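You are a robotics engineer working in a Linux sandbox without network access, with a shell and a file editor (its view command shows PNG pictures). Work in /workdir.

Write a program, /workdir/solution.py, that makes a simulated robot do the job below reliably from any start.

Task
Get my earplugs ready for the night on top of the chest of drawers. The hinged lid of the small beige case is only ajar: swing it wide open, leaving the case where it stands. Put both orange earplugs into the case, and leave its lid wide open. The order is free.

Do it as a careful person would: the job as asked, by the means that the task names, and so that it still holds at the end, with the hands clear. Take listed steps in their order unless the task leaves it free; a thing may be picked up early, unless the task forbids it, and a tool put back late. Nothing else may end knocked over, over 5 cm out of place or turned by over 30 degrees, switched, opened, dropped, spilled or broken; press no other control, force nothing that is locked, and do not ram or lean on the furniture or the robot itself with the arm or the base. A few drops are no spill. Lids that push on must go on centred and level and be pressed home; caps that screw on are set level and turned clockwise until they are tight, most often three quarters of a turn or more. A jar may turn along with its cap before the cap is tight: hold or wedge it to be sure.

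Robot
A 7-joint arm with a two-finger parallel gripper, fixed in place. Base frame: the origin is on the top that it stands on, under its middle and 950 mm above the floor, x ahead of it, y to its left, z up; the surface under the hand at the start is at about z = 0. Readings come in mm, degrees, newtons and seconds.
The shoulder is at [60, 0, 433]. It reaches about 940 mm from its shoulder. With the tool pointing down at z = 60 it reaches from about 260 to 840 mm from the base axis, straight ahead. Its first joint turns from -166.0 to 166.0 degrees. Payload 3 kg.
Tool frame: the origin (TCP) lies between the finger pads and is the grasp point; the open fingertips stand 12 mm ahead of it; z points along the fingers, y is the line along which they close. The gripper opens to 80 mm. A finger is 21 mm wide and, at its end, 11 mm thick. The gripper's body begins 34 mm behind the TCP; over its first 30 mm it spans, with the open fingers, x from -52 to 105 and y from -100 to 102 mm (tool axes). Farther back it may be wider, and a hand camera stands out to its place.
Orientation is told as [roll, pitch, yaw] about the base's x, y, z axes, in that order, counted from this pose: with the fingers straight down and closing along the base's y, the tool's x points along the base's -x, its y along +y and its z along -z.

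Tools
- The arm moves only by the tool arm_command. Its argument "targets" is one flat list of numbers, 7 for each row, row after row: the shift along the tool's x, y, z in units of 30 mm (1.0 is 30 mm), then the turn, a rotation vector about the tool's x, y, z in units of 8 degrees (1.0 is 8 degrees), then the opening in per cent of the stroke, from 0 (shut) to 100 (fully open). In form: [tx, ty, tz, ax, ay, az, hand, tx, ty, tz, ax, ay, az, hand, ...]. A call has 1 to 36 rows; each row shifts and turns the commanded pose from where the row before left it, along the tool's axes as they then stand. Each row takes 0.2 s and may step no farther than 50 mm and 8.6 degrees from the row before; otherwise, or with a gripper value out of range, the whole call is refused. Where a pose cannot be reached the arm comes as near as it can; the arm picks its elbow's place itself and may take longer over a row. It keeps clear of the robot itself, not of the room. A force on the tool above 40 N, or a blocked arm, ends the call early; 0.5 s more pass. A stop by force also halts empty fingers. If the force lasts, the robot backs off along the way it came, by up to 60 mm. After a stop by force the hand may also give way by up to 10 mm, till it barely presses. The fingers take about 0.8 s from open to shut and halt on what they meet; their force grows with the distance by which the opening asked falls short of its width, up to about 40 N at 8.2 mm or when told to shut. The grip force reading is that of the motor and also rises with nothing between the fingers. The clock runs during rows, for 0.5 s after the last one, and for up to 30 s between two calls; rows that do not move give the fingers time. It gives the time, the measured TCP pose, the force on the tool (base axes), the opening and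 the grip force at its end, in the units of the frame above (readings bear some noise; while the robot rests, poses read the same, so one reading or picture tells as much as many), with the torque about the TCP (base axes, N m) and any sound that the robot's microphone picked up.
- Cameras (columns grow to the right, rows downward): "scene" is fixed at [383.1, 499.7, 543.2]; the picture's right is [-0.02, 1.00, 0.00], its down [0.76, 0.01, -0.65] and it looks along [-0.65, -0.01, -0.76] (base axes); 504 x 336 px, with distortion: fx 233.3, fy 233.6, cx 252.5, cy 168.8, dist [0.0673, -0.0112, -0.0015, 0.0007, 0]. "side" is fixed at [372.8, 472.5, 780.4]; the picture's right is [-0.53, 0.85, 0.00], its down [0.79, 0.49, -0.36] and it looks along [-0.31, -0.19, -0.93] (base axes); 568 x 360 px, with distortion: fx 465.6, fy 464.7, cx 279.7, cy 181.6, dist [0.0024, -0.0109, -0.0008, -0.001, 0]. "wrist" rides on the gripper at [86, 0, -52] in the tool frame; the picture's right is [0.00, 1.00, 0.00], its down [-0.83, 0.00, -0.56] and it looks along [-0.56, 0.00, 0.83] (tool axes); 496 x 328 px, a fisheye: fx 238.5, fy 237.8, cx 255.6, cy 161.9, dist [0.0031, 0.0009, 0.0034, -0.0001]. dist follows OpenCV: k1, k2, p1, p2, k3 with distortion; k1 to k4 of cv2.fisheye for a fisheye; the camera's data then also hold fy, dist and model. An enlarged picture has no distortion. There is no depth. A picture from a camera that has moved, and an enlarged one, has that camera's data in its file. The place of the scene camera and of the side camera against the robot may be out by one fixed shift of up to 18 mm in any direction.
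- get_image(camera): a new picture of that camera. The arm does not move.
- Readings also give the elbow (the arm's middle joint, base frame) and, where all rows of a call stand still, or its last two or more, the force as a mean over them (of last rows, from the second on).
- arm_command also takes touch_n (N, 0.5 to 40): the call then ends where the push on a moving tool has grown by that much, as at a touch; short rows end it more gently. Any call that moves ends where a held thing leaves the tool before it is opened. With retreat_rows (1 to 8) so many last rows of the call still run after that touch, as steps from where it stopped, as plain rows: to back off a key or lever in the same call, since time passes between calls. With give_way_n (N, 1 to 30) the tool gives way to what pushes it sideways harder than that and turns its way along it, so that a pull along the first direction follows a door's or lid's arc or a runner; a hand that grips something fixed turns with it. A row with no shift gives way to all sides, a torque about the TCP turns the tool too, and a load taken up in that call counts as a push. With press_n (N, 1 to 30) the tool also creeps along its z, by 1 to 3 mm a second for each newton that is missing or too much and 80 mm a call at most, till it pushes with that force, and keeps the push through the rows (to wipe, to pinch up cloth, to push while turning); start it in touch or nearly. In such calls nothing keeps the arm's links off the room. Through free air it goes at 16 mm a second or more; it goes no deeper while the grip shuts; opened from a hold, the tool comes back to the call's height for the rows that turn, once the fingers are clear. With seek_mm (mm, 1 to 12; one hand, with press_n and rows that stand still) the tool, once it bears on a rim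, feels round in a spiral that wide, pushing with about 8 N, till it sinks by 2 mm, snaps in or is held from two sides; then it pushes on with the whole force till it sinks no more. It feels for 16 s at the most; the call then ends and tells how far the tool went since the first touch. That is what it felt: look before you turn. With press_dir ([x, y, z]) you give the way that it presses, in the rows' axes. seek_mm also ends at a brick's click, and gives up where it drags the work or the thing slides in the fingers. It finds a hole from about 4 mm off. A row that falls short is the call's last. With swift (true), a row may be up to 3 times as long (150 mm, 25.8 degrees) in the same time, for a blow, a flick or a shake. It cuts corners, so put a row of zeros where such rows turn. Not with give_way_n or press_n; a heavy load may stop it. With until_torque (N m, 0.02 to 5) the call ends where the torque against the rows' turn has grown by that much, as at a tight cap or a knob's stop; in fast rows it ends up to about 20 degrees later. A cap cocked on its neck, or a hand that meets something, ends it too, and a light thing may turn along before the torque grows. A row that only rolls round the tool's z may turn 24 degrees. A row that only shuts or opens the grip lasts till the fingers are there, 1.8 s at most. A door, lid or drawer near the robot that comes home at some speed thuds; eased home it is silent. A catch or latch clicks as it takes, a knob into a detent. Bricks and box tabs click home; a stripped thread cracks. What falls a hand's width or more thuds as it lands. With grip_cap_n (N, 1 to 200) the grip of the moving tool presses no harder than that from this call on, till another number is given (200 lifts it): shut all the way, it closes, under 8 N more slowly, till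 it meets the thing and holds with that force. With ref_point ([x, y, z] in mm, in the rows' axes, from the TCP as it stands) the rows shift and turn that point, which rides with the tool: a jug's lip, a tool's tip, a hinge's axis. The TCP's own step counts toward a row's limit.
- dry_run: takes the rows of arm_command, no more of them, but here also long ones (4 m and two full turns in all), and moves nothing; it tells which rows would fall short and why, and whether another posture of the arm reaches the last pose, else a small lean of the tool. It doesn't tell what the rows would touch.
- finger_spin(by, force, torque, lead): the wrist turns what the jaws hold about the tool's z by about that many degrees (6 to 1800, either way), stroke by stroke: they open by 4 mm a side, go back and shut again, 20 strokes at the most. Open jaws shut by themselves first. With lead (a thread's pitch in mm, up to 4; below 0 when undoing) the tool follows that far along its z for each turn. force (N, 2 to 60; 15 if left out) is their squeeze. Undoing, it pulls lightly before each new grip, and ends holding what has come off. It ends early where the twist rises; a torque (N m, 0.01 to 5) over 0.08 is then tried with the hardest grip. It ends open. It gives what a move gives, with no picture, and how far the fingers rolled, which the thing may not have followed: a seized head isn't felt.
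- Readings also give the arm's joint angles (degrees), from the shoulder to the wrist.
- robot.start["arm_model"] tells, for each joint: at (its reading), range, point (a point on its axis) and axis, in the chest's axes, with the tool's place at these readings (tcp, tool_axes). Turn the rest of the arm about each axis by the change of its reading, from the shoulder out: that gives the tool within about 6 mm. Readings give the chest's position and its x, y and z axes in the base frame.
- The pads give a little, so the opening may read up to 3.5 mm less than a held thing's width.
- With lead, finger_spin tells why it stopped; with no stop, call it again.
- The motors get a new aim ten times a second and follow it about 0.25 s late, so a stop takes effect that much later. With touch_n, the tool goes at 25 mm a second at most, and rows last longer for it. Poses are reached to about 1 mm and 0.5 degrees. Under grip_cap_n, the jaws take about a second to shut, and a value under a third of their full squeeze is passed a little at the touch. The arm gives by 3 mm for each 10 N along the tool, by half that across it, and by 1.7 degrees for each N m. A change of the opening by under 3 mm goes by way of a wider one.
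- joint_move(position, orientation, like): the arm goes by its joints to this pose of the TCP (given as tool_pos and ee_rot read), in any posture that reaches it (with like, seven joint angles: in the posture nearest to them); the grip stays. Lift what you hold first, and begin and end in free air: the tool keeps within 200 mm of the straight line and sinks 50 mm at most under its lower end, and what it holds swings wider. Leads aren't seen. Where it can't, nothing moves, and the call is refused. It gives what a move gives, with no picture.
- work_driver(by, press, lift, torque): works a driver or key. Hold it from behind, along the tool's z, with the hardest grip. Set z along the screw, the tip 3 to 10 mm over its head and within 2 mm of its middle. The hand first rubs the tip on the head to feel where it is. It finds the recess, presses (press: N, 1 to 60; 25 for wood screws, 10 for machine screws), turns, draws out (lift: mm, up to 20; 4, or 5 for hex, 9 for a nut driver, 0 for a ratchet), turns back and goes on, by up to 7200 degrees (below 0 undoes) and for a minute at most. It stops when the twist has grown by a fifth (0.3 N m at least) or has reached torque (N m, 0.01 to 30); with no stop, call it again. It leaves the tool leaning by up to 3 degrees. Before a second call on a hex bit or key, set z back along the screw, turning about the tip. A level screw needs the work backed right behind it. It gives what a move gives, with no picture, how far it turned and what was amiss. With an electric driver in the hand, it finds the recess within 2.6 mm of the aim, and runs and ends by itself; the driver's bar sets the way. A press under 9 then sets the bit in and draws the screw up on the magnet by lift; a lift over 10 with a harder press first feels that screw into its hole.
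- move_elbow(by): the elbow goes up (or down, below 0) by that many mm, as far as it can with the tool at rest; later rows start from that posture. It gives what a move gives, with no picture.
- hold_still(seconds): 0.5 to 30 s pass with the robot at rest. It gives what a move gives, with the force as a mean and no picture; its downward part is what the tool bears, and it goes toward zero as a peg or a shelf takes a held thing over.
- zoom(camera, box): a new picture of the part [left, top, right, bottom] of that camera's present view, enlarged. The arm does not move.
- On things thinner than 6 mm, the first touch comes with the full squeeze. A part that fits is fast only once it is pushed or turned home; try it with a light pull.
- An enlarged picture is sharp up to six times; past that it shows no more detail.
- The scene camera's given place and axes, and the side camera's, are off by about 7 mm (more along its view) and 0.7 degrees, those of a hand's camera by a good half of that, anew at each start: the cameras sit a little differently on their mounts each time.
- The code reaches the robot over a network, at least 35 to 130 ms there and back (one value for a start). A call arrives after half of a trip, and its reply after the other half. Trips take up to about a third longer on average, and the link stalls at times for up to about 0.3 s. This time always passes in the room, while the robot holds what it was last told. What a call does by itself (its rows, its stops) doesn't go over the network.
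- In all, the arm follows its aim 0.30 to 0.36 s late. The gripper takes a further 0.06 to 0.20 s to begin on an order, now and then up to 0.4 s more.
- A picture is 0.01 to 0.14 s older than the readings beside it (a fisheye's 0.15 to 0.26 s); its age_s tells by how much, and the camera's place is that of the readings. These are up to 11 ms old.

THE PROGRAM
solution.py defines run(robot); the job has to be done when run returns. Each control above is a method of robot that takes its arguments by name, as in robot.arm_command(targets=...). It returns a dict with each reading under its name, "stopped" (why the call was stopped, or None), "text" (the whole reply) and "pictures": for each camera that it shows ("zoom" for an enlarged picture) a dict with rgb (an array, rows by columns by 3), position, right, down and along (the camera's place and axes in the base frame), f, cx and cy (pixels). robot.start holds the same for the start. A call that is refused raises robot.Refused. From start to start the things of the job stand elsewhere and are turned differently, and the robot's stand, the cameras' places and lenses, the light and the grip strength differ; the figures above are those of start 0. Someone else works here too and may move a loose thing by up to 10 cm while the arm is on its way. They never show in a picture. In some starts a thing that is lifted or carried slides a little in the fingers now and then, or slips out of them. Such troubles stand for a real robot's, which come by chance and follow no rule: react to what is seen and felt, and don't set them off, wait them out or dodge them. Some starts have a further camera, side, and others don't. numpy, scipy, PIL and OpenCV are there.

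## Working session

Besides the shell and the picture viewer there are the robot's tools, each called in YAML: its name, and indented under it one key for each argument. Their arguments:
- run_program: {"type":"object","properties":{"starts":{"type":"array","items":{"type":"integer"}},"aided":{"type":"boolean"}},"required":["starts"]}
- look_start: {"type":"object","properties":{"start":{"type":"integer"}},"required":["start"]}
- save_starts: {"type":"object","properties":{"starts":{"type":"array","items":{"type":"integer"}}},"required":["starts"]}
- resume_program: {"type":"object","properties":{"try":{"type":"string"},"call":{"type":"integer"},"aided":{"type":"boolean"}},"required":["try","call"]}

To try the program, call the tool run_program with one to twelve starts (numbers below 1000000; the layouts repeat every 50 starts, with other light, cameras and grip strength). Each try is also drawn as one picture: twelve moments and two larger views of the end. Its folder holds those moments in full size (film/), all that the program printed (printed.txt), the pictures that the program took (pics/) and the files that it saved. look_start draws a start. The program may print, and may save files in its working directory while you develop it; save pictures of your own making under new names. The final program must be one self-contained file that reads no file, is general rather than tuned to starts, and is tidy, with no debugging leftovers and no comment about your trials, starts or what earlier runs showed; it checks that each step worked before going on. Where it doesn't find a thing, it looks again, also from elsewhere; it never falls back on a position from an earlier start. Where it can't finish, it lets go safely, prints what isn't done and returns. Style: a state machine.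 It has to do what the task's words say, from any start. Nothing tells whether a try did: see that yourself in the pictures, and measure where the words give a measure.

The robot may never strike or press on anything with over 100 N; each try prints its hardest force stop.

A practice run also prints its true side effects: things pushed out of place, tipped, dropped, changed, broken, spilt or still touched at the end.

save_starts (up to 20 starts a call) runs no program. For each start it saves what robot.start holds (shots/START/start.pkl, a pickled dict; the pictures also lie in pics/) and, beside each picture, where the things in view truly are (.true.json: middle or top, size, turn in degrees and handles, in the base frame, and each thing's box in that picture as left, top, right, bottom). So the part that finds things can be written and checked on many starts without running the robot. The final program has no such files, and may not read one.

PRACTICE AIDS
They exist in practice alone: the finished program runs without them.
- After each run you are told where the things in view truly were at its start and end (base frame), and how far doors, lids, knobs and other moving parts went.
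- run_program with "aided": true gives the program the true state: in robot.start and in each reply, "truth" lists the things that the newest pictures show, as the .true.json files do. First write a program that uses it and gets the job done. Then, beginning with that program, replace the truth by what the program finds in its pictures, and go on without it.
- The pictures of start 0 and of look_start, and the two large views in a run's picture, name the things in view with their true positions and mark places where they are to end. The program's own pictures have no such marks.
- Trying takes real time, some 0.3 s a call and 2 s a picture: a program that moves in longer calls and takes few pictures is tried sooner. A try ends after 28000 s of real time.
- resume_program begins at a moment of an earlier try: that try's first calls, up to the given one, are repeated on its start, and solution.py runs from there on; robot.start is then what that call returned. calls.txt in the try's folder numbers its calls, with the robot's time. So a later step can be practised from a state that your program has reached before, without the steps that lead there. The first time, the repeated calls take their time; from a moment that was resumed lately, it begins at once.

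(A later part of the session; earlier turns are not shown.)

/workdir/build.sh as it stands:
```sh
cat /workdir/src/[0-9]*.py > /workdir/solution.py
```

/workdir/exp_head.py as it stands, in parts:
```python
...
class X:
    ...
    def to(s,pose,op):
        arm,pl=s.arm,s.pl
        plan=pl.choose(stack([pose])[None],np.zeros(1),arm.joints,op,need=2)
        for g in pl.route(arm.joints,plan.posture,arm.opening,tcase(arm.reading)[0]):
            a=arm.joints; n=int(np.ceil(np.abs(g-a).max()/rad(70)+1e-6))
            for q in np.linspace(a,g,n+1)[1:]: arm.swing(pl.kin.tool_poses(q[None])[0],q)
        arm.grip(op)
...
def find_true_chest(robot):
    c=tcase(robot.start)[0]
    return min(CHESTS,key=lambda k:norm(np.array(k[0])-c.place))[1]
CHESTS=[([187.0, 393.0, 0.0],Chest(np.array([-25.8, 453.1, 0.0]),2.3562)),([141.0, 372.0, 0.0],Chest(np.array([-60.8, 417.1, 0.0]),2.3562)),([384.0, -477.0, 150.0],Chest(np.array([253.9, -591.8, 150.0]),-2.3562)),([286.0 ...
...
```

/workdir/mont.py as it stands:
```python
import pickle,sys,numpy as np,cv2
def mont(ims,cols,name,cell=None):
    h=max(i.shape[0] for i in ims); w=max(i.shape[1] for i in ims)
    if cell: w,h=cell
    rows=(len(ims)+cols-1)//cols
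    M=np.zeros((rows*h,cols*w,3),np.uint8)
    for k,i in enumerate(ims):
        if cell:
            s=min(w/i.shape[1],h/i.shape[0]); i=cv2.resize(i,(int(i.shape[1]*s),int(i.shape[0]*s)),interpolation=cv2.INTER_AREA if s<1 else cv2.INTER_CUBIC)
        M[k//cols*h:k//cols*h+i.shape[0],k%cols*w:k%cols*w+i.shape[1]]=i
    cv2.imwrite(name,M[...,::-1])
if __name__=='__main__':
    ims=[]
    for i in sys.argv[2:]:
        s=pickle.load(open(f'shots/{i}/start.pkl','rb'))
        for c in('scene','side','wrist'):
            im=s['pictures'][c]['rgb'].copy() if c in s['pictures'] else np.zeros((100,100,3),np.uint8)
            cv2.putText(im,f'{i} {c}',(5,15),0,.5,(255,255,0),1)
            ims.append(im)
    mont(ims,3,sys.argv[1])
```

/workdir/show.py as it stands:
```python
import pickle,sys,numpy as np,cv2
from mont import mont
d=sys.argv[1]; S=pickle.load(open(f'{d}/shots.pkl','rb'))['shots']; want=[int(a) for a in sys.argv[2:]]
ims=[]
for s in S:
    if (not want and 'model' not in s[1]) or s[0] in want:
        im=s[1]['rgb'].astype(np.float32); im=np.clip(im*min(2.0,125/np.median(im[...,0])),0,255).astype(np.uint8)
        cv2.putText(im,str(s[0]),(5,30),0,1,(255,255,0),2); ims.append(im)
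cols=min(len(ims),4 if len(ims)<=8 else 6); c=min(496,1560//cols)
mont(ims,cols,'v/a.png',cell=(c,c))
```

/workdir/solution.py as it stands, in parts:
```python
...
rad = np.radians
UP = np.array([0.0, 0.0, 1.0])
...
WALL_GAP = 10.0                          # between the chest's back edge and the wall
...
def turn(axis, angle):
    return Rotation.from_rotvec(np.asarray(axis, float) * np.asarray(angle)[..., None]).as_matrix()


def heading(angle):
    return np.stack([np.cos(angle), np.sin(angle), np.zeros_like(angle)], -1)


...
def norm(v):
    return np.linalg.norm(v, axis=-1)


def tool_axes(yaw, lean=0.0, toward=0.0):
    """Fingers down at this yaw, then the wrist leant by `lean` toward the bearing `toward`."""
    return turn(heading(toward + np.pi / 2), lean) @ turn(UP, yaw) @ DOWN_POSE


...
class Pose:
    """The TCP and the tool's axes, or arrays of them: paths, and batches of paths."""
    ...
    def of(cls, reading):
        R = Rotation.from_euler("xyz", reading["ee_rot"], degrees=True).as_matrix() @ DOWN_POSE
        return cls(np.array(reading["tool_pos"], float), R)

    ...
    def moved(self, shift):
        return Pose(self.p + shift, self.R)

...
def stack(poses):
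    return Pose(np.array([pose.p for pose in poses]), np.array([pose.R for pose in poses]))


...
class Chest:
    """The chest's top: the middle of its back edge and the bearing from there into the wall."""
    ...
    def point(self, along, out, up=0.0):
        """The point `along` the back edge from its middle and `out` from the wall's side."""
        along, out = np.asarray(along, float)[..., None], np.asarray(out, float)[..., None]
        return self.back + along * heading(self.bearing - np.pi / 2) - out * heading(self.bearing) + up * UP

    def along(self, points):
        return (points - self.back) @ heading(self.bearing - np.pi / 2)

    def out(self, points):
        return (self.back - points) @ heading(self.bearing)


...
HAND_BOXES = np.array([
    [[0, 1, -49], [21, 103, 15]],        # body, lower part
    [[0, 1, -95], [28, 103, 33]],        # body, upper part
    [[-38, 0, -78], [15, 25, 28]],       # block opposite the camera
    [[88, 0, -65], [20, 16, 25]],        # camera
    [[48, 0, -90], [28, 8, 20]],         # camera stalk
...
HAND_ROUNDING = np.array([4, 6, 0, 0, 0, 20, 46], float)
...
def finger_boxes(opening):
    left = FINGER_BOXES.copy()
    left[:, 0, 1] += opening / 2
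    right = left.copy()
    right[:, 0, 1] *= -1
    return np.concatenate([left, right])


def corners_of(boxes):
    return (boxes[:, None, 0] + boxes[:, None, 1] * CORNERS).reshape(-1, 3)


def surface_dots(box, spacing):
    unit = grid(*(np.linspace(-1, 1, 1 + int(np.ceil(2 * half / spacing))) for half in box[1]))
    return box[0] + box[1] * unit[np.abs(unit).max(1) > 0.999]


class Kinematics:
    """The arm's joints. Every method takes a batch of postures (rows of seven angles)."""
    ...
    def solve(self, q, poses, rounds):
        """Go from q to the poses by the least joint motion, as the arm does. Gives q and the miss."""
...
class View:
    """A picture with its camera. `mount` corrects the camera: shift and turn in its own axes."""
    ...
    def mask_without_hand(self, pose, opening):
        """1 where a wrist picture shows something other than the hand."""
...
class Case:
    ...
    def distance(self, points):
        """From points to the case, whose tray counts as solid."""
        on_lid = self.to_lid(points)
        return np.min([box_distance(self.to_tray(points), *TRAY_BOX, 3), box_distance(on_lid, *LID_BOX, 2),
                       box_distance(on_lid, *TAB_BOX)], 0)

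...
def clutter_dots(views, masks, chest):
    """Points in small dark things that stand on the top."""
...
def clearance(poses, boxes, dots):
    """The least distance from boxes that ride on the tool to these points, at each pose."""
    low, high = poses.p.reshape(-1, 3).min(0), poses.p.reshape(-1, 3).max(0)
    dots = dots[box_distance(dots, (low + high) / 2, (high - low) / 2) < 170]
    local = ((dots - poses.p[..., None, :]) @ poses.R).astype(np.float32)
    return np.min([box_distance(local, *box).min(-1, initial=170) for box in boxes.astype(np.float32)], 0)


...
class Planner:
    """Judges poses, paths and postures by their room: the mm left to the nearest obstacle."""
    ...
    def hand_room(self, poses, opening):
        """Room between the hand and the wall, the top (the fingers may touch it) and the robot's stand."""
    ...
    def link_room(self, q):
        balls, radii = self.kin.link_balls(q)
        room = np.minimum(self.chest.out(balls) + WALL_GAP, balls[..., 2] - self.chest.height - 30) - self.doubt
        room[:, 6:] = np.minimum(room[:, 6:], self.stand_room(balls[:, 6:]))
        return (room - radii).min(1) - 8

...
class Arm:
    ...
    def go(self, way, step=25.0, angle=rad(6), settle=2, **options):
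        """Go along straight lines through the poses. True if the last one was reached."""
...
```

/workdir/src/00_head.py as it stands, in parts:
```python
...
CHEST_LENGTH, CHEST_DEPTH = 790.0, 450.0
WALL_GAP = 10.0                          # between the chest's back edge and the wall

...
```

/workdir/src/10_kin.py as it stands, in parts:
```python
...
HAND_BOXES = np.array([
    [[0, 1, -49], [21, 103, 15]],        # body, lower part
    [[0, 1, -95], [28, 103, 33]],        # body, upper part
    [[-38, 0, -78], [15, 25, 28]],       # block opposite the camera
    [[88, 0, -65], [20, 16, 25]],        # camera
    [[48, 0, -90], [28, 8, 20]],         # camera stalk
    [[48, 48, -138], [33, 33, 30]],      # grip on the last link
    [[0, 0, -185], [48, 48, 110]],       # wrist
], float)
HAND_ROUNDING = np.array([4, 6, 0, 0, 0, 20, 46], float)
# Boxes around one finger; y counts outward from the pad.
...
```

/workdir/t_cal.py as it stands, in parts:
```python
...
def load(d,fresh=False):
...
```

```bash
cd /workdir; cat > t_touch.py <<'E'
import pickle,sys
from solution import *
exec([l for l in open('exp_head.py') if l.startswith('CHESTS')][0])
def look(d,k,call,p):
    D=pickle.load(open(f'{d}/shots.pkl','rb')); S=D['shots']
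    n,pic,rd,mount,tr=[s for s in S if s[0]<call][-1]
    st=pickle.load(open(f'shots/{k}/start.pkl','rb')); pl=Planner(Kinematics(st))
    pose=Pose(np.array(p,float),Pose.of(rd).R); P=stack([pose])
    est=Chest(*D['chest']); true=CHESTS[k][1]
    q=pl.kin.solve(rad(rd['joint angles'])[None],P,10)[0]
    print(d,'R',pose.R.round(2).tolist(),'q',np.degrees(q).round())
    for nm,ch in (('est',est),('true',true)):
        pl.chest=ch
        per=[]
        for b,r in zip(HAND_BOXES,HAND_ROUNDING):
            c=pose.p+corners_of(np.array([[b[0],b[1]-r]]))@pose.R.T
            per.append((round(float(ch.out(c).min()+WALL_GAP-r)),round(float(c[:,2].min()-r-ch.height))))
        print(' ',nm,'hand',pl.hand_room(P,rd['opening']),'link',pl.link_room(q),per)
    for t in tr.get('black usb charger',[]):
        dots=np.array(t['centre'])+surface_dots(np.array([[0,0,0],np.array(t['size'])/2]),3)@turn(UP,rad(t['yaw'])).T
        print('  charger',t['centre'],t['size'],[round(float(clearance(P,b[None],dots)[0])) for b in HAND_BOXES])
    c=tr['beige earplug case'][0]; l=tr['earplug case lid'][0]
    case=Case(np.array([*c['centre'][:2],c['foot_top_z'][0]],float),rad(c['yaw']),rad(l['now']))
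    f=np.vstack([surface_dots(b,2) for b in finger_boxes(rd['opening'])])
    print('  fingers-case',case.distance(pose.p+f@pose.R.T).min().round(1),'fingers-top',(pose.p+f@pose.R.T)[:,2].min()-true.height)
if __name__=='__main__':
    look('runs/020_start5',5,22,[300.9,-168.2,175.9]); look('runs/020_start19',19,25,[91.6,516.5,38.4]); look('runs/020_start23',23,81,[485.2,-111,36.6])
E
python t_touch.py; python show.py runs/020_start5 16 21 154 176 179 182 160 203
```

```text
runs/020_start5 R [[-0.6, -0.53, -0.6], [-0.38, 0.85, -0.37], [0.71, 0.0, -0.71]] q [[-23.  10.   4. 154. -42.  56. -14.]]
  est hand [24.2] link [68.6] [(330, 37), (346, 53), (386, 24), (291, 103), (335, 90), (375, 122), (377, 64)]
  true hand [23.6] link [68.] [(331, 37), (347, 52), (387, 24), (292, 102), (337, 89), (377, 121), (378, 64)]
  charger [318.0, -92.0, 163.0] [26.0, 28.0, 52.0] [-3, 11, 17, 93, 60, 74, 15]
  fingers-case 4.5 fingers-top 9.965867830281894
runs/020_start19 R [[0.84, -0.43, -0.32], [-0.4, -0.9, 0.15], [-0.35, 0.0, -0.94]] q [[ 47.  52.  29. 128. -21.   4. -69.]]
  est hand [9.6] link [48.9] [(10, 64), (14, 88), (10, 94), (117, 38), (87, 77), (114, 117), (40, 105)]
  true hand [8.5] link [47.8] [(9, 64), (13, 88), (9, 93), (115, 38), (86, 77), (113, 117), (39, 105)]
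  charger [438.0, 354.0, 13.0] [26.0, 28.0, 52.0] [170, 170, 170, 170, 170, 170, 170]
  fingers-case 6.2 fingers-top 23.389570036730408
runs/020_start23 R [[-0.99, -0.13, 0.08], [-0.07, 0.87, 0.5], [-0.13, 0.49, -0.86]] q [[-71.  54.  37. 135. -17.  16. -31.]]
  est hand [16.1] link [65.9] [(30, 16), (38, 40), (51, 71), (143, 50), (123, 84), (110, 137), (84, 94)]
  true hand [15.7] link [66.1] [(30, 16), (38, 40), (51, 71), (143, 50), (123, 83), (110, 136), (85, 94)]
  charger [389.0, -474.0, 13.0] [26.0, 28.0, 52.0] [170, 170, 170, 170, 170, 170, 170]
  fingers-case 4.1 fingers-top 0.16787578999819885
```

View /workdir/v/a.png

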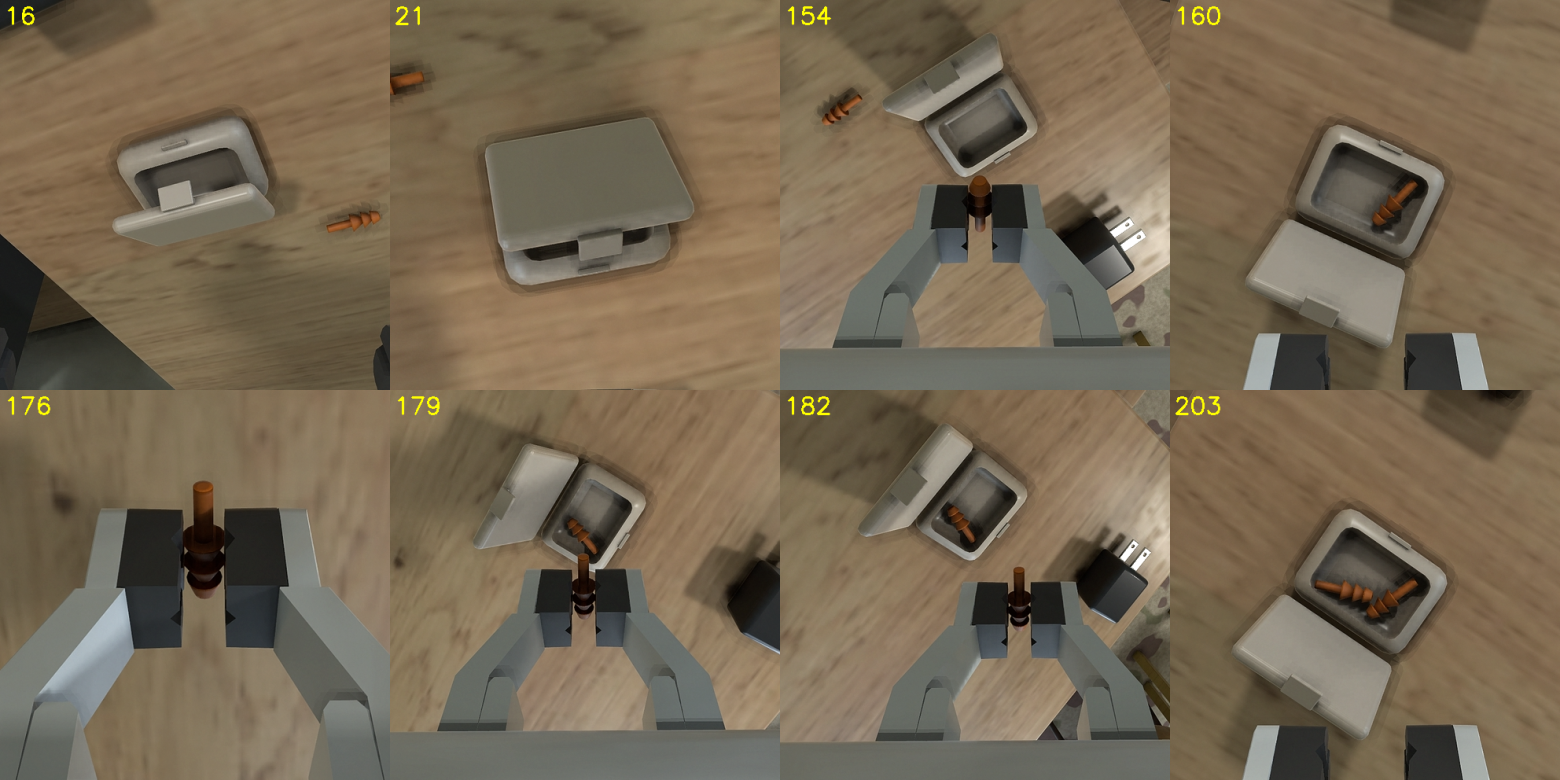

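```bash
cd /workdir; cat > t_touch2.py <<'E'
import pickle,sys
from solution import *
d='runs/020_start5'
D=pickle.load(open(f'{d}/shots.pkl','rb')); S=D['shots']
n,pic,rd,mount,tr=[s for s in S if s[0]<22][-1]
pose=Pose(np.array([300.9,-168.2,175.9]),Pose.of(rd).R); P=stack([pose]); t=tr['black usb charger'][0]; print(t)
for half in ([26,14,13],[14,26,13]):
    dots=np.array(t['centre'])+surface_dots(np.array([[0,0,0],half]),3)@turn(UP,rad(t['yaw'])).T
    print([round(float(clearance(P,b[None],dots)[0])) for b in HAND_BOXES]); loc=(dots-pose.p)@pose.R; print(loc[loc[:,0]>loc[:,0].max()-12].round()[::6].tolist())
W=[s for s in S if 'model' in s[1]][:4]; mount=S[-1][3]
views=[View(s[1],mount) for s in W]; masks=[v.mask_without_hand(Pose.of(s[2]),80) for v,s in zip(views,W)]
cl=clutter_dots(views,masks,Chest(*D['chest'])); print(len(cl),cl.min(0) if len(cl) else '',cl.max(0) if len(cl) else '')
print([round(float(clearance(P,b[None],cl)[0])) for b in HAND_BOXES])
E
python t_touch2.py; python show.py runs/020_start5 3 6 10 13
```

```text
{'name': 'black usb charger', 'centre': [318.0, -92.0, 163.0], 'size': [26.0, 28.0, 52.0], 'yaw': -45.0, 'tilt': 90, 'foot_top_z': [150.0, 176.0]}
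[9, 24, 7, 102, 67, 87, 23]
[[-35.0, 78.0, -15.0], [-35.0, 78.0, -19.0], [-33.0, 79.0, -25.0], [-31.0, 80.0, -31.0], [-37.0, 81.0, -37.0], [-25.0, 75.0, -26.0], [-36.0, 72.0, -16.0], [-28.0, 73.0, -28.0], [-35.0, 69.0, -18.0], [-30.0, 71.0, -30.0], [-31.0, 66.0, -23.0], [-35.0, 69.0, -35.0], [-27.0, 64.0, -27.0], [-36.0, 61.0, -20.0], [-32.0, 62.0, -32.0], [-30.0, 58.0, -26.0], [-37.0, 55.0, -21.0], [-33.0, 56.0, -33.0], [-29.0, 52.0, -29.0], [-34.0, 50.0, -26.0], [-36.0, 47.0, -24.0], [-36.0, 49.0, -36.0], [-34.0, 45.0, -35.0], [-35.0, 42.0, -35.0], [-35.0, 40.0, -35.0], [-36.0, 33.0, -28.0], [-35.0, 30.0, -31.0], [-35.0, 28.0, -35.0]]
[9, 24, 19, 95, 69, 87, 19]
[[-29.0, 63.0, -9.0], [-29.0, 64.0, -13.0], [-27.0, 65.0, -19.0], [-29.0, 66.0, -25.0], [-27.0, 61.0, -11.0], [-23.0, 62.0, -23.0], [-26.0, 58.0, -14.0], [-25.0, 60.0, -26.0], [-24.0, 55.0, -16.0], [-28.0, 58.0, -28.0], [-22.0, 52.0, -18.0], [-30.0, 56.0, -30.0], [-23.0, 50.0, -23.0], [-25.0, 47.0, -17.0], [-29.0, 50.0, -29.0], [-24.0, 45.0, -24.0], [-26.0, 42.0, -18.0], [-30.0, 44.0, -30.0], [-27.0, 40.0, -27.0], [-23.0, 36.0, -23.0], [-29.0, 38.0, -29.0]]
386 [  42.1 -155.3  163.4] [339.4 -62.4 177.4]
[10, 22, 8, 106, 68, 85, 21]
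```

View /workdir/v/a.png

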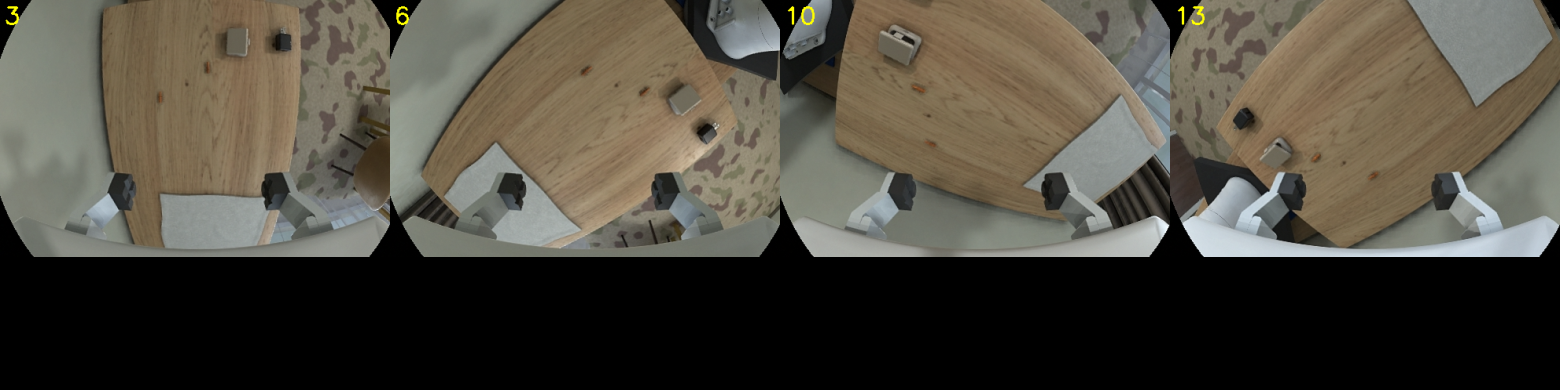

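```bash
cd /workdir; sed -n 20,44p runs/020_start19/log.txt | sed 's/  */ /g' | cut -c1-200; sed -n 24,27p runs/020_start19/calls.txt; python - <<'E'
import pickle,numpy as np,cv2
from mont import mont
ims=[]
for d,ns in (('runs/020_start3',[70,106,122,148]),('runs/020_start19',None)):
    S=pickle.load(open(f'{d}/shots.pkl','rb'))['shots']
    if ns is None:
        L=open(d+'/log.txt').read().split('\n'); i=[k for k,l in enumerate(L) if 'lid 68.3' in l][0]; ns=[int(L[i-1].split()[-1])]
    for s in S:
        if s[0] in ns:
            im=s[1]['rgb'].astype(np.float32); im=np.clip(im*min(2.0,125/np.median(im[...,0])),0,255).astype(np.uint8)
            cv2.putText(im,d[-2:]+' '+str(s[0]),(5,30),0,1,(255,255,0),2); ims.append(im)
mont(ims,5,'v/a.png',cell=(312,312))
E
```

```text
 fit_case 1v [ 96.6 513.6 -0.3] yaw -115.5 lid 28.3 ERR [-0.4 -0.6 -0.3] -1.5 -1.3 sup 0.73 (0.8s)
 in_tray area 0 T [([33.0, 89.0, 4.0], 90), ([10.0, 203.0, 4.0], 90)] (0.0s)
open_lid call 17 t 37.2
 plan_lid cost 63 op 68 lean 21 at [123.6 500.7 80.2] q [ 40. 46. 33. 132. -19. 7. -70.] pinch 53.6 to 45 (0.4s)
 grip 67.6 -> 68.2 0.0 [105.7 509.1 79.5] [0.0, -0.3, 0.4]
 pic 24
 fit_case 1v [ 95. 512.9 -0.3] yaw -114.6 lid 27.6 ERR [ 0.9 -1.8 -0.3] -0.6 -2.0 sup 0.31 (0.8s)
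 fit_case 2v [ 95.8 512.8 -0.3] yaw -115.0 lid 28.6 ERR [ 0.7 -1.1 -0.3] -1.0 -1.0 sup 0.26 (1.4s)
 STOP 25 arm_command stopped in row 13: the force on the tool changed by as much as was asked; the commanded pose now lies on the row's line, as far along as the tool got [91.6, 516.5, 38.4] [0.9, 1.5
 grip 67.6 -> 68.2 0.0 [ 91.9 516.6 38.6] [-0.2, 0.9, -0.3]
inspect call 27 t 58.5
 plan_view cost 98 op 68 lean 11 at [ 86.5 406.1 181.6] q [ 87. 9. -1. 161. -2. -1. 3.] (0.2s)
 pic 32
 fit_case 1v [ 95.8 512.6 -0.3] yaw -114.0 lid 29.3 ERR [ 0.8 -0.9 -0.3] 0.0 -0.3 sup 0.64 (0.9s)
 in_tray area 0 T [([35.0, 89.0, 4.0], 90), ([14.0, 203.0, 4.0], 90)] (0.0s)
open_lid call 32 t 65.5
 plan_lid cost 65 op 68 lean 21 at [123.4 500.4 80.6] q [ 40. 46. 34. 132. -19. 8. -72.] pinch 53.6 to 46 (0.4s)
 grip 67.6 -> 68.2 0.0 [105.1 507.8 79.8] [0.1, 0.8, -0.8]
 pic 38
 fit_case 1v [ 95. 512.7 -0.3] yaw -114.4 lid 27.9 ERR [ 1.1 -1.7 -0.3] -0.4 -1.7 sup 0.31 (0.6s)
 fit_case 2v [ 95.5 512.7 -0.3] yaw -114.7 lid 28.9 ERR [ 0.9 -1.3 -0.3] -0.7 -0.7 sup 0.36 (1.3s)
 grip 0 -> 53.7 3.4 [ 90.5 514.9 37.9] [0.6, -0.6, -0.1]
 grip 67.6 -> 67.8 0.1 [ 98.1 510.8 45.7] [-0.3, 0.1, 0.2]
inspect call 43 t 89.9
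 plan_view cost 82 op 68 lean 9 at [ 95.8 452.5 139.2] q [ 79. 22. 4. 149. -13. 0. -175.] (0.2s)
24 49.0 s zoom
25 54.5 s arm_command
26 56.0 s arm_command
27 58.5 s arm_command
```

View /workdir/v/a.png

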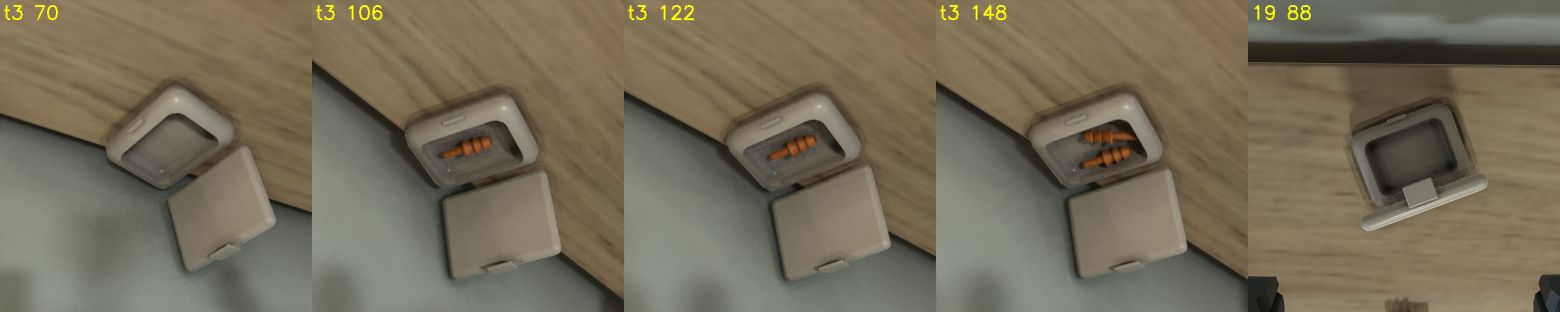

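```bash
cd /workdir; cat > body.py <<'E'
def run(robot):
    x=X(robot,find_true_chest(robot)); arm=x.arm; pl=x.pl; ch=pl.chest; inward=heading(ch.bearing)
    spot=ch.point(ch.along(pl.kin.points[0])-np.sign(ch.along(pl.kin.points[0]))*440,0,130)
    for az,el in ((180,0),(90,0),(-90,0),(0,0),(180,20),(180,35),(180,50),(200,20),(160,20),(200,0),(215,35),(150,35),(225,0),(225,20),(135,20),(250,20),(110,30),(90,40),(45,0),(-45,0),(45,25),(-45,25),(0,30),(20,45)):
        d=np.array([np.cos(rad(el))*np.cos(rad(az)),np.cos(rad(el))*np.sin(rad(az)),np.sin(rad(el))])
        R=tool_axes(ch.bearing+np.pi+rad(az),rad(el),ch.bearing+np.pi)
        assert norm(inward@R-d)<1e-6,(inward@R,d)
        P=Pose(spot,R); room=pl.hand_room(stack([P.moved(-200*inward)]),20)[0]
        per=[float(d@b[0]+np.abs(d)@(b[1]-r)+r) for b,r in zip(HAND_BOXES,HAND_ROUNDING)]; ext=max(per)
        start=P.moved((WALL_GAP-ext-22)*inward)
        try: x.to(start,20)
        except Exception as e: print(az,el,'no way'); continue
        arm.go([start]); ok=arm.go([start.moved(45*inward)],step=1.5,touch_n=3)
        print(az,el,'model',round(ext),'box',int(np.argmax(per)),'meas-model',round(float(ch.out(arm.pose.p)+WALL_GAP-ext),1),'F',round(float(np.array(arm.reading['force'])@inward),1),'free' if ok else '')
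        arm.go([start.moved(-25*inward)],step=10)
E
sh build.sh; cat exp_head.py body.py >> solution.py; python -c "import solution"
```

```text
(no output)
```

run_program:
  starts: [7]
  aided: true

```text
start 7: the program ran to its end; ended at 290 s after 135 calls; force stops 0; side effects: none; picture: runs/021_start7/film.png
truly, at the start (base frame, mm): earplug case lid middle [600.0, 153.0, 178.0], turned to 29.6 degrees (shut 0.0, open 115.0); orange earplug middle [420.0, -100.0, 154.0], turned -90.0 degrees; beige earplug case middle [597.0, 156.0, 158.0], turned -141.0 degrees; orange earplug middle [360.0, 0.0, 154.0], turned -90.0 degrees; black usb charger middle [290.0, 160.0, 163.0], turned 0.0 degrees; face cloth middle [819.0, 21.0, 153.0]; top chest drawer middle [600.0, 54.0, 10.0], slid to 0.0 (shut 0.0, open 343.0)
truly, at the end (base frame, mm): earplug case lid middle [600.0, 153.0, 178.0], turned to 29.6 degrees (shut 0.0, open 115.0); orange earplug middle [420.0, -100.0, 154.0], turned -90.0 degrees; beige earplug case middle [597.0, 156.0, 158.0], turned -141.0 degrees; orange earplug middle [360.0, 0.0, 154.0], turned -90.0 degrees; top chest drawer middle [600.0, 54.0, 10.0], slid to 0.0 (shut 0.0, open 343.0); face cloth middle [819.0, 21.0, 153.0]; black usb charger middle [290.0, 160.0, 163.0], turned 0.0 degrees
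truly, parts that move: earplug case lid turns from 0 (shut) to 115 (open) degrees: 29.6 at the start, 29.6 to 29.6 on the way, 29.6 at the end; top chest drawer slides from 0 (shut) to 343 (open) mm: 0 at the start, 0 to 0 on the way, 0 at the end
180 0 model 53 box 2 meas-model 1.3 F 1.0 
90 0 model 104 box 0 meas-model 4.6 F -1.8 
-90 0 model 102 box 0 meas-model 3.4 F -1.4 
0 0 model 108 box 3 meas-model -0.5 F -1.5 
180 20 model 33 box 2 meas-model -1.0 F -0.6 
180 35 model 15 box 2 meas-model 0.1 F 0.3 
180 50 no way
200 20 model 38 box 2 meas-model 8.4 F -0.6 
160 20 model 38 box 0 meas-model 7.8 F -0.6 
200 0 model 60 box 1 meas-model 10.0 F -0.8 
215 35 model 40 box 0 meas-model 6.9 F -0.9 
150 35 no way
225 0 model 89 box 1 meas-model 1.8 F -1.5 
225 20 model 67 box 0 meas-model 6.6 F -0.6 
135 20 no way
250 20 model 83 box 0 meas-model 2.0 F -1.4 
110 30 model 71 box 0 meas-model 0.5 F -1.0 
90 40 model 56 box 0 meas-model -3.7 F -0.5 
45 0 model 106 box 5 meas-model -14.3 F 0.2 
-45 0 model 89 box 1 meas-model 1.7 F -0.3 
45 25 model 63 box 0 meas-model 4.8 F -0.6 
-45 25 model 63 box 3 meas-model 5.0 F -0.8 
0 30 model 74 box 3 meas-model -15.5 F -0.2 
20 45 model 47 box 3 meas-model -17.8 F -0.5
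```

```bash
cd /workdir; python - <<'E'
def sub(path, old, new):
    s=open(path).read(); assert s.count(old)==1, (path, old[:60], s.count(old)); open(path,'w').write(s.replace(old,new))
sub('src/10_kin.py','''    [[0, 1, -49], [21, 103, 15]],        # body, lower part
    [[0, 1, -95], [28, 103, 33]],        # body, upper part
    [[-38, 0, -78], [15, 25, 28]],       # block opposite the camera
    [[88, 0, -65], [20, 16, 25]],        # camera
    [[48, 0, -90], [28, 8, 20]],         # camera stalk
''','''    [[0, 1, -49], [24, 101, 15]],        # body, lower part
    [[0, 1.5, -90], [22, 105, 38]],      # body, upper part
    [[-37, 0, -80], [15, 56, 27]],       # block opposite the camera
    [[88, 0, -69], [18, 16, 23]],        # camera
    [[48, 0, -90], [28, 8, 20]],         # camera stalk
''')
sub('src/10_kin.py','[4, 6, 0, 0, 0, 20, 46]','[0, 0, 0, 0, 0, 26, 46]')
sub('src/00_head.py','WALL_GAP = 10.0 ','WALL_GAP = 8.0  ')
E
sh build.sh; python - <<'E'
from solution import *
M={(180,0):54.3,(90,0):108.6,(-90,0):105.4,(0,0):107.5,(180,20):32,(180,35):15.1,(200,20):46.4,(160,20):45.8,(200,0):70,(215,35):46.9,(225,0):90.8,(225,20):73.6,(250,20):85,(110,30):71.5,(90,40):52.3,(45,0):91.7,(-45,0):90.7,(45,25):67.8,(-45,25):68,(0,30):58.5,(20,45):29.2}
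for (az,el),m in M.items():
    d=np.array([np.cos(rad(el))*np.cos(rad(az)),np.cos(rad(el))*np.sin(rad(az)),np.sin(rad(el))])
    print((az,el),round(m-2-max(float(d@b[0]+np.abs(d)@(b[1]-r)+r) for b,r in zip(HAND_BOXES,HAND_ROUNDING)),1),end='; ')
E
cat t_pinch.py t_plan.py t_carry.py | cut -c1-260
```

```text
(180, 0) 0.3; (90, 0) 0.1; (-90, 0) -0.1; (0, 0) -0.5; (180, 20) -0.7; (180, 35) 0.9; (200, 20) -1.4; (160, 20) -2.0; (200, 0) -0.0; (215, 35) 1.3; (225, 0) 0.1; (225, 20) 0.8; (250, 20) -1.4; (110, 30) -3.6; (90, 40) -6.0; (45, 0) -14.1; (-45, 0) -0.0; (45, 25) -0.6; (-45, 25) 0.9; (0, 30) -12.3; (20, 45) -14.6; from t_plan import *
for i in map(int,sys.argv[1:]):
    pl,case,plugs,clutter,now=world(i); t=time.time()
    things=np.vstack([clutter]+[p.dots() for p in plugs])
    print(f'{i} out {pl.chest.out(case.place):.0f} rel {np.degrees(wrap(case.yaw+np.pi/2-pl.chest.bearing)):.0f}:')
    for _ in range(7):
        t=time.time(); plan=plan_lid(pl,now,case,things)
        if plan is None: print('NONE'); break
        r=pl.route(now,plan.posture,80,case); now=pl.follow(plan.posture[None],plan.path[None])[0][0]
        if plan.pinch: case.lid+=plan.path[2].gap_to(plan.path[-1])[1]
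        else: case.lid=LID_STOP if case.lid>LID_STOP-rad(34) else case.lid+rad(20)
        print('   ',plan.pinch,describe(plan,case),'route',r and len(r),'->',round(np.degrees(case.lid)),round(time.time()-t,1),flush=True)
        if case.lid>rad(110): break
import pickle,sys,time
from solution import *
from t_chest import true_chest
from tab import truth
np.set_printoptions(precision=0,suppress=True,linewidth=190)
def world(i):
    s=pickle.load(open(f'shots/{i}/start.pkl','rb')); pl=Planner(Kinematics(s)); ch=true_chest(i); pl.chest=Chest(ch.point(0,3.5),ch.bearing); tr=truth(i)
    c=[t for t in tr if t['name']=='beige earplug case'][0]; case=Case(np.array([*c['centre'][:2],ch.height]),rad(c['yaw']),rad(29.6))
    plugs=[Plug(np.array(t['centre']),rad(t['yaw']+90),24,120) for t in tr if t['name']=='orange earplug']
    clutter=ch.point(308,402)+grid(np.arange(-18,19,6),np.arange(-18,19,6),[14,28])
    o=ch.point(150,220,200); now=pl.postures(stack([Pose(o,tool_axes(np.arctan2(o[1],o[0])))]),np.zeros(7))[0,4]
    return pl,case,plugs,clutter,now
def describe(plan,case):
    R=case.axes.T@plan.path.R[0]; z=R[:,2]; lean=np.arccos(-z[2]); t=np.arctan2(-z[1],-z[0]); R0=tool_axes(t,lean,t); roll=np.arctan2(R0[:,1]@R[:,0],R0[:,0]@R[:,0])
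    return f'cost {plan.cost:.0f} op {plan.opening:.0f} lean {np.degrees(lean):.0f} from {np.degrees(wrap(t+np.pi/2)):.0f} roll {np.degrees(roll):.0f} q {np.degrees(plan.posture)}'
if __name__=='__main__':
    for i in map(int,sys.argv[1:]):
        pl,case,plugs,clutter,now=world(i); t=time.time()
        things=np.vstack([clutter]+[p.place+4*UP+np.outer([-12,0,12],heading(p.yaw)) for p in plugs])
        plan=plan_lid(pl,now,case,things)
        print(i,'out %.0f r %.0f'%(pl.chest.out(case.place),norm(case.place[:2])),plan and describe(plan,case),plan and case.to_tray(plan.path.p[-3]),round(time.time()-t,1),flush=True)
from t_plan import *
for i in map(int,sys.argv[1:]):
    pl,case,plugs,clutter,now=world(i); case.lid=LID_STOP; t=time.time(); s=f'{i} case out {pl.chest.out(case.place):.0f} |'
    inside=NO_DOTS
    for k,p in enumerate(plugs):
        p.place[2]=pl.chest.height+4
        plan=plan_pick(pl,now,p,np.vstack([clutter,case.dots(),plugs[1-k].dots()]))
        if plan:
            R=plan.path.R[0]; s+=f' out {pl.chest.out(p.place):.0f} d {norm(p.place-case.place):.0f} c {plan.cost:.0f} op {plan.opening} lean {np.degrees(np.arccos(-R[2,2])):.0f} skew {np.degrees(np.arcsin(abs(R[:,1]@heading(p.yaw)))):.0f};'
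        else: s+=' NONE;'
        plan=plan_drop(pl,plan.posture if plan else now,case,Plug(np.array([0,0,8.]),0,24,0),7,inside)
        if plan:
            P=plan.path[-1]; c=P.p+P.R@[0,0,8]; a=case.axes.T@P.R[:,0]
            s+=f' drop c {plan.cost:.0f} at {case.to_tray(c)} yaw {np.degrees(np.arctan2(a[1],a[0])):.0f} lean {np.degrees(np.arccos(-P.R[2,2])):.0f} |'
            inside=Plug(c,np.arctan2(P.R[1,0],P.R[0,0]),24,0).dots()
        else: s+=' NODROP |'
    print(s,round(time.time()-t,1),flush=True)
```

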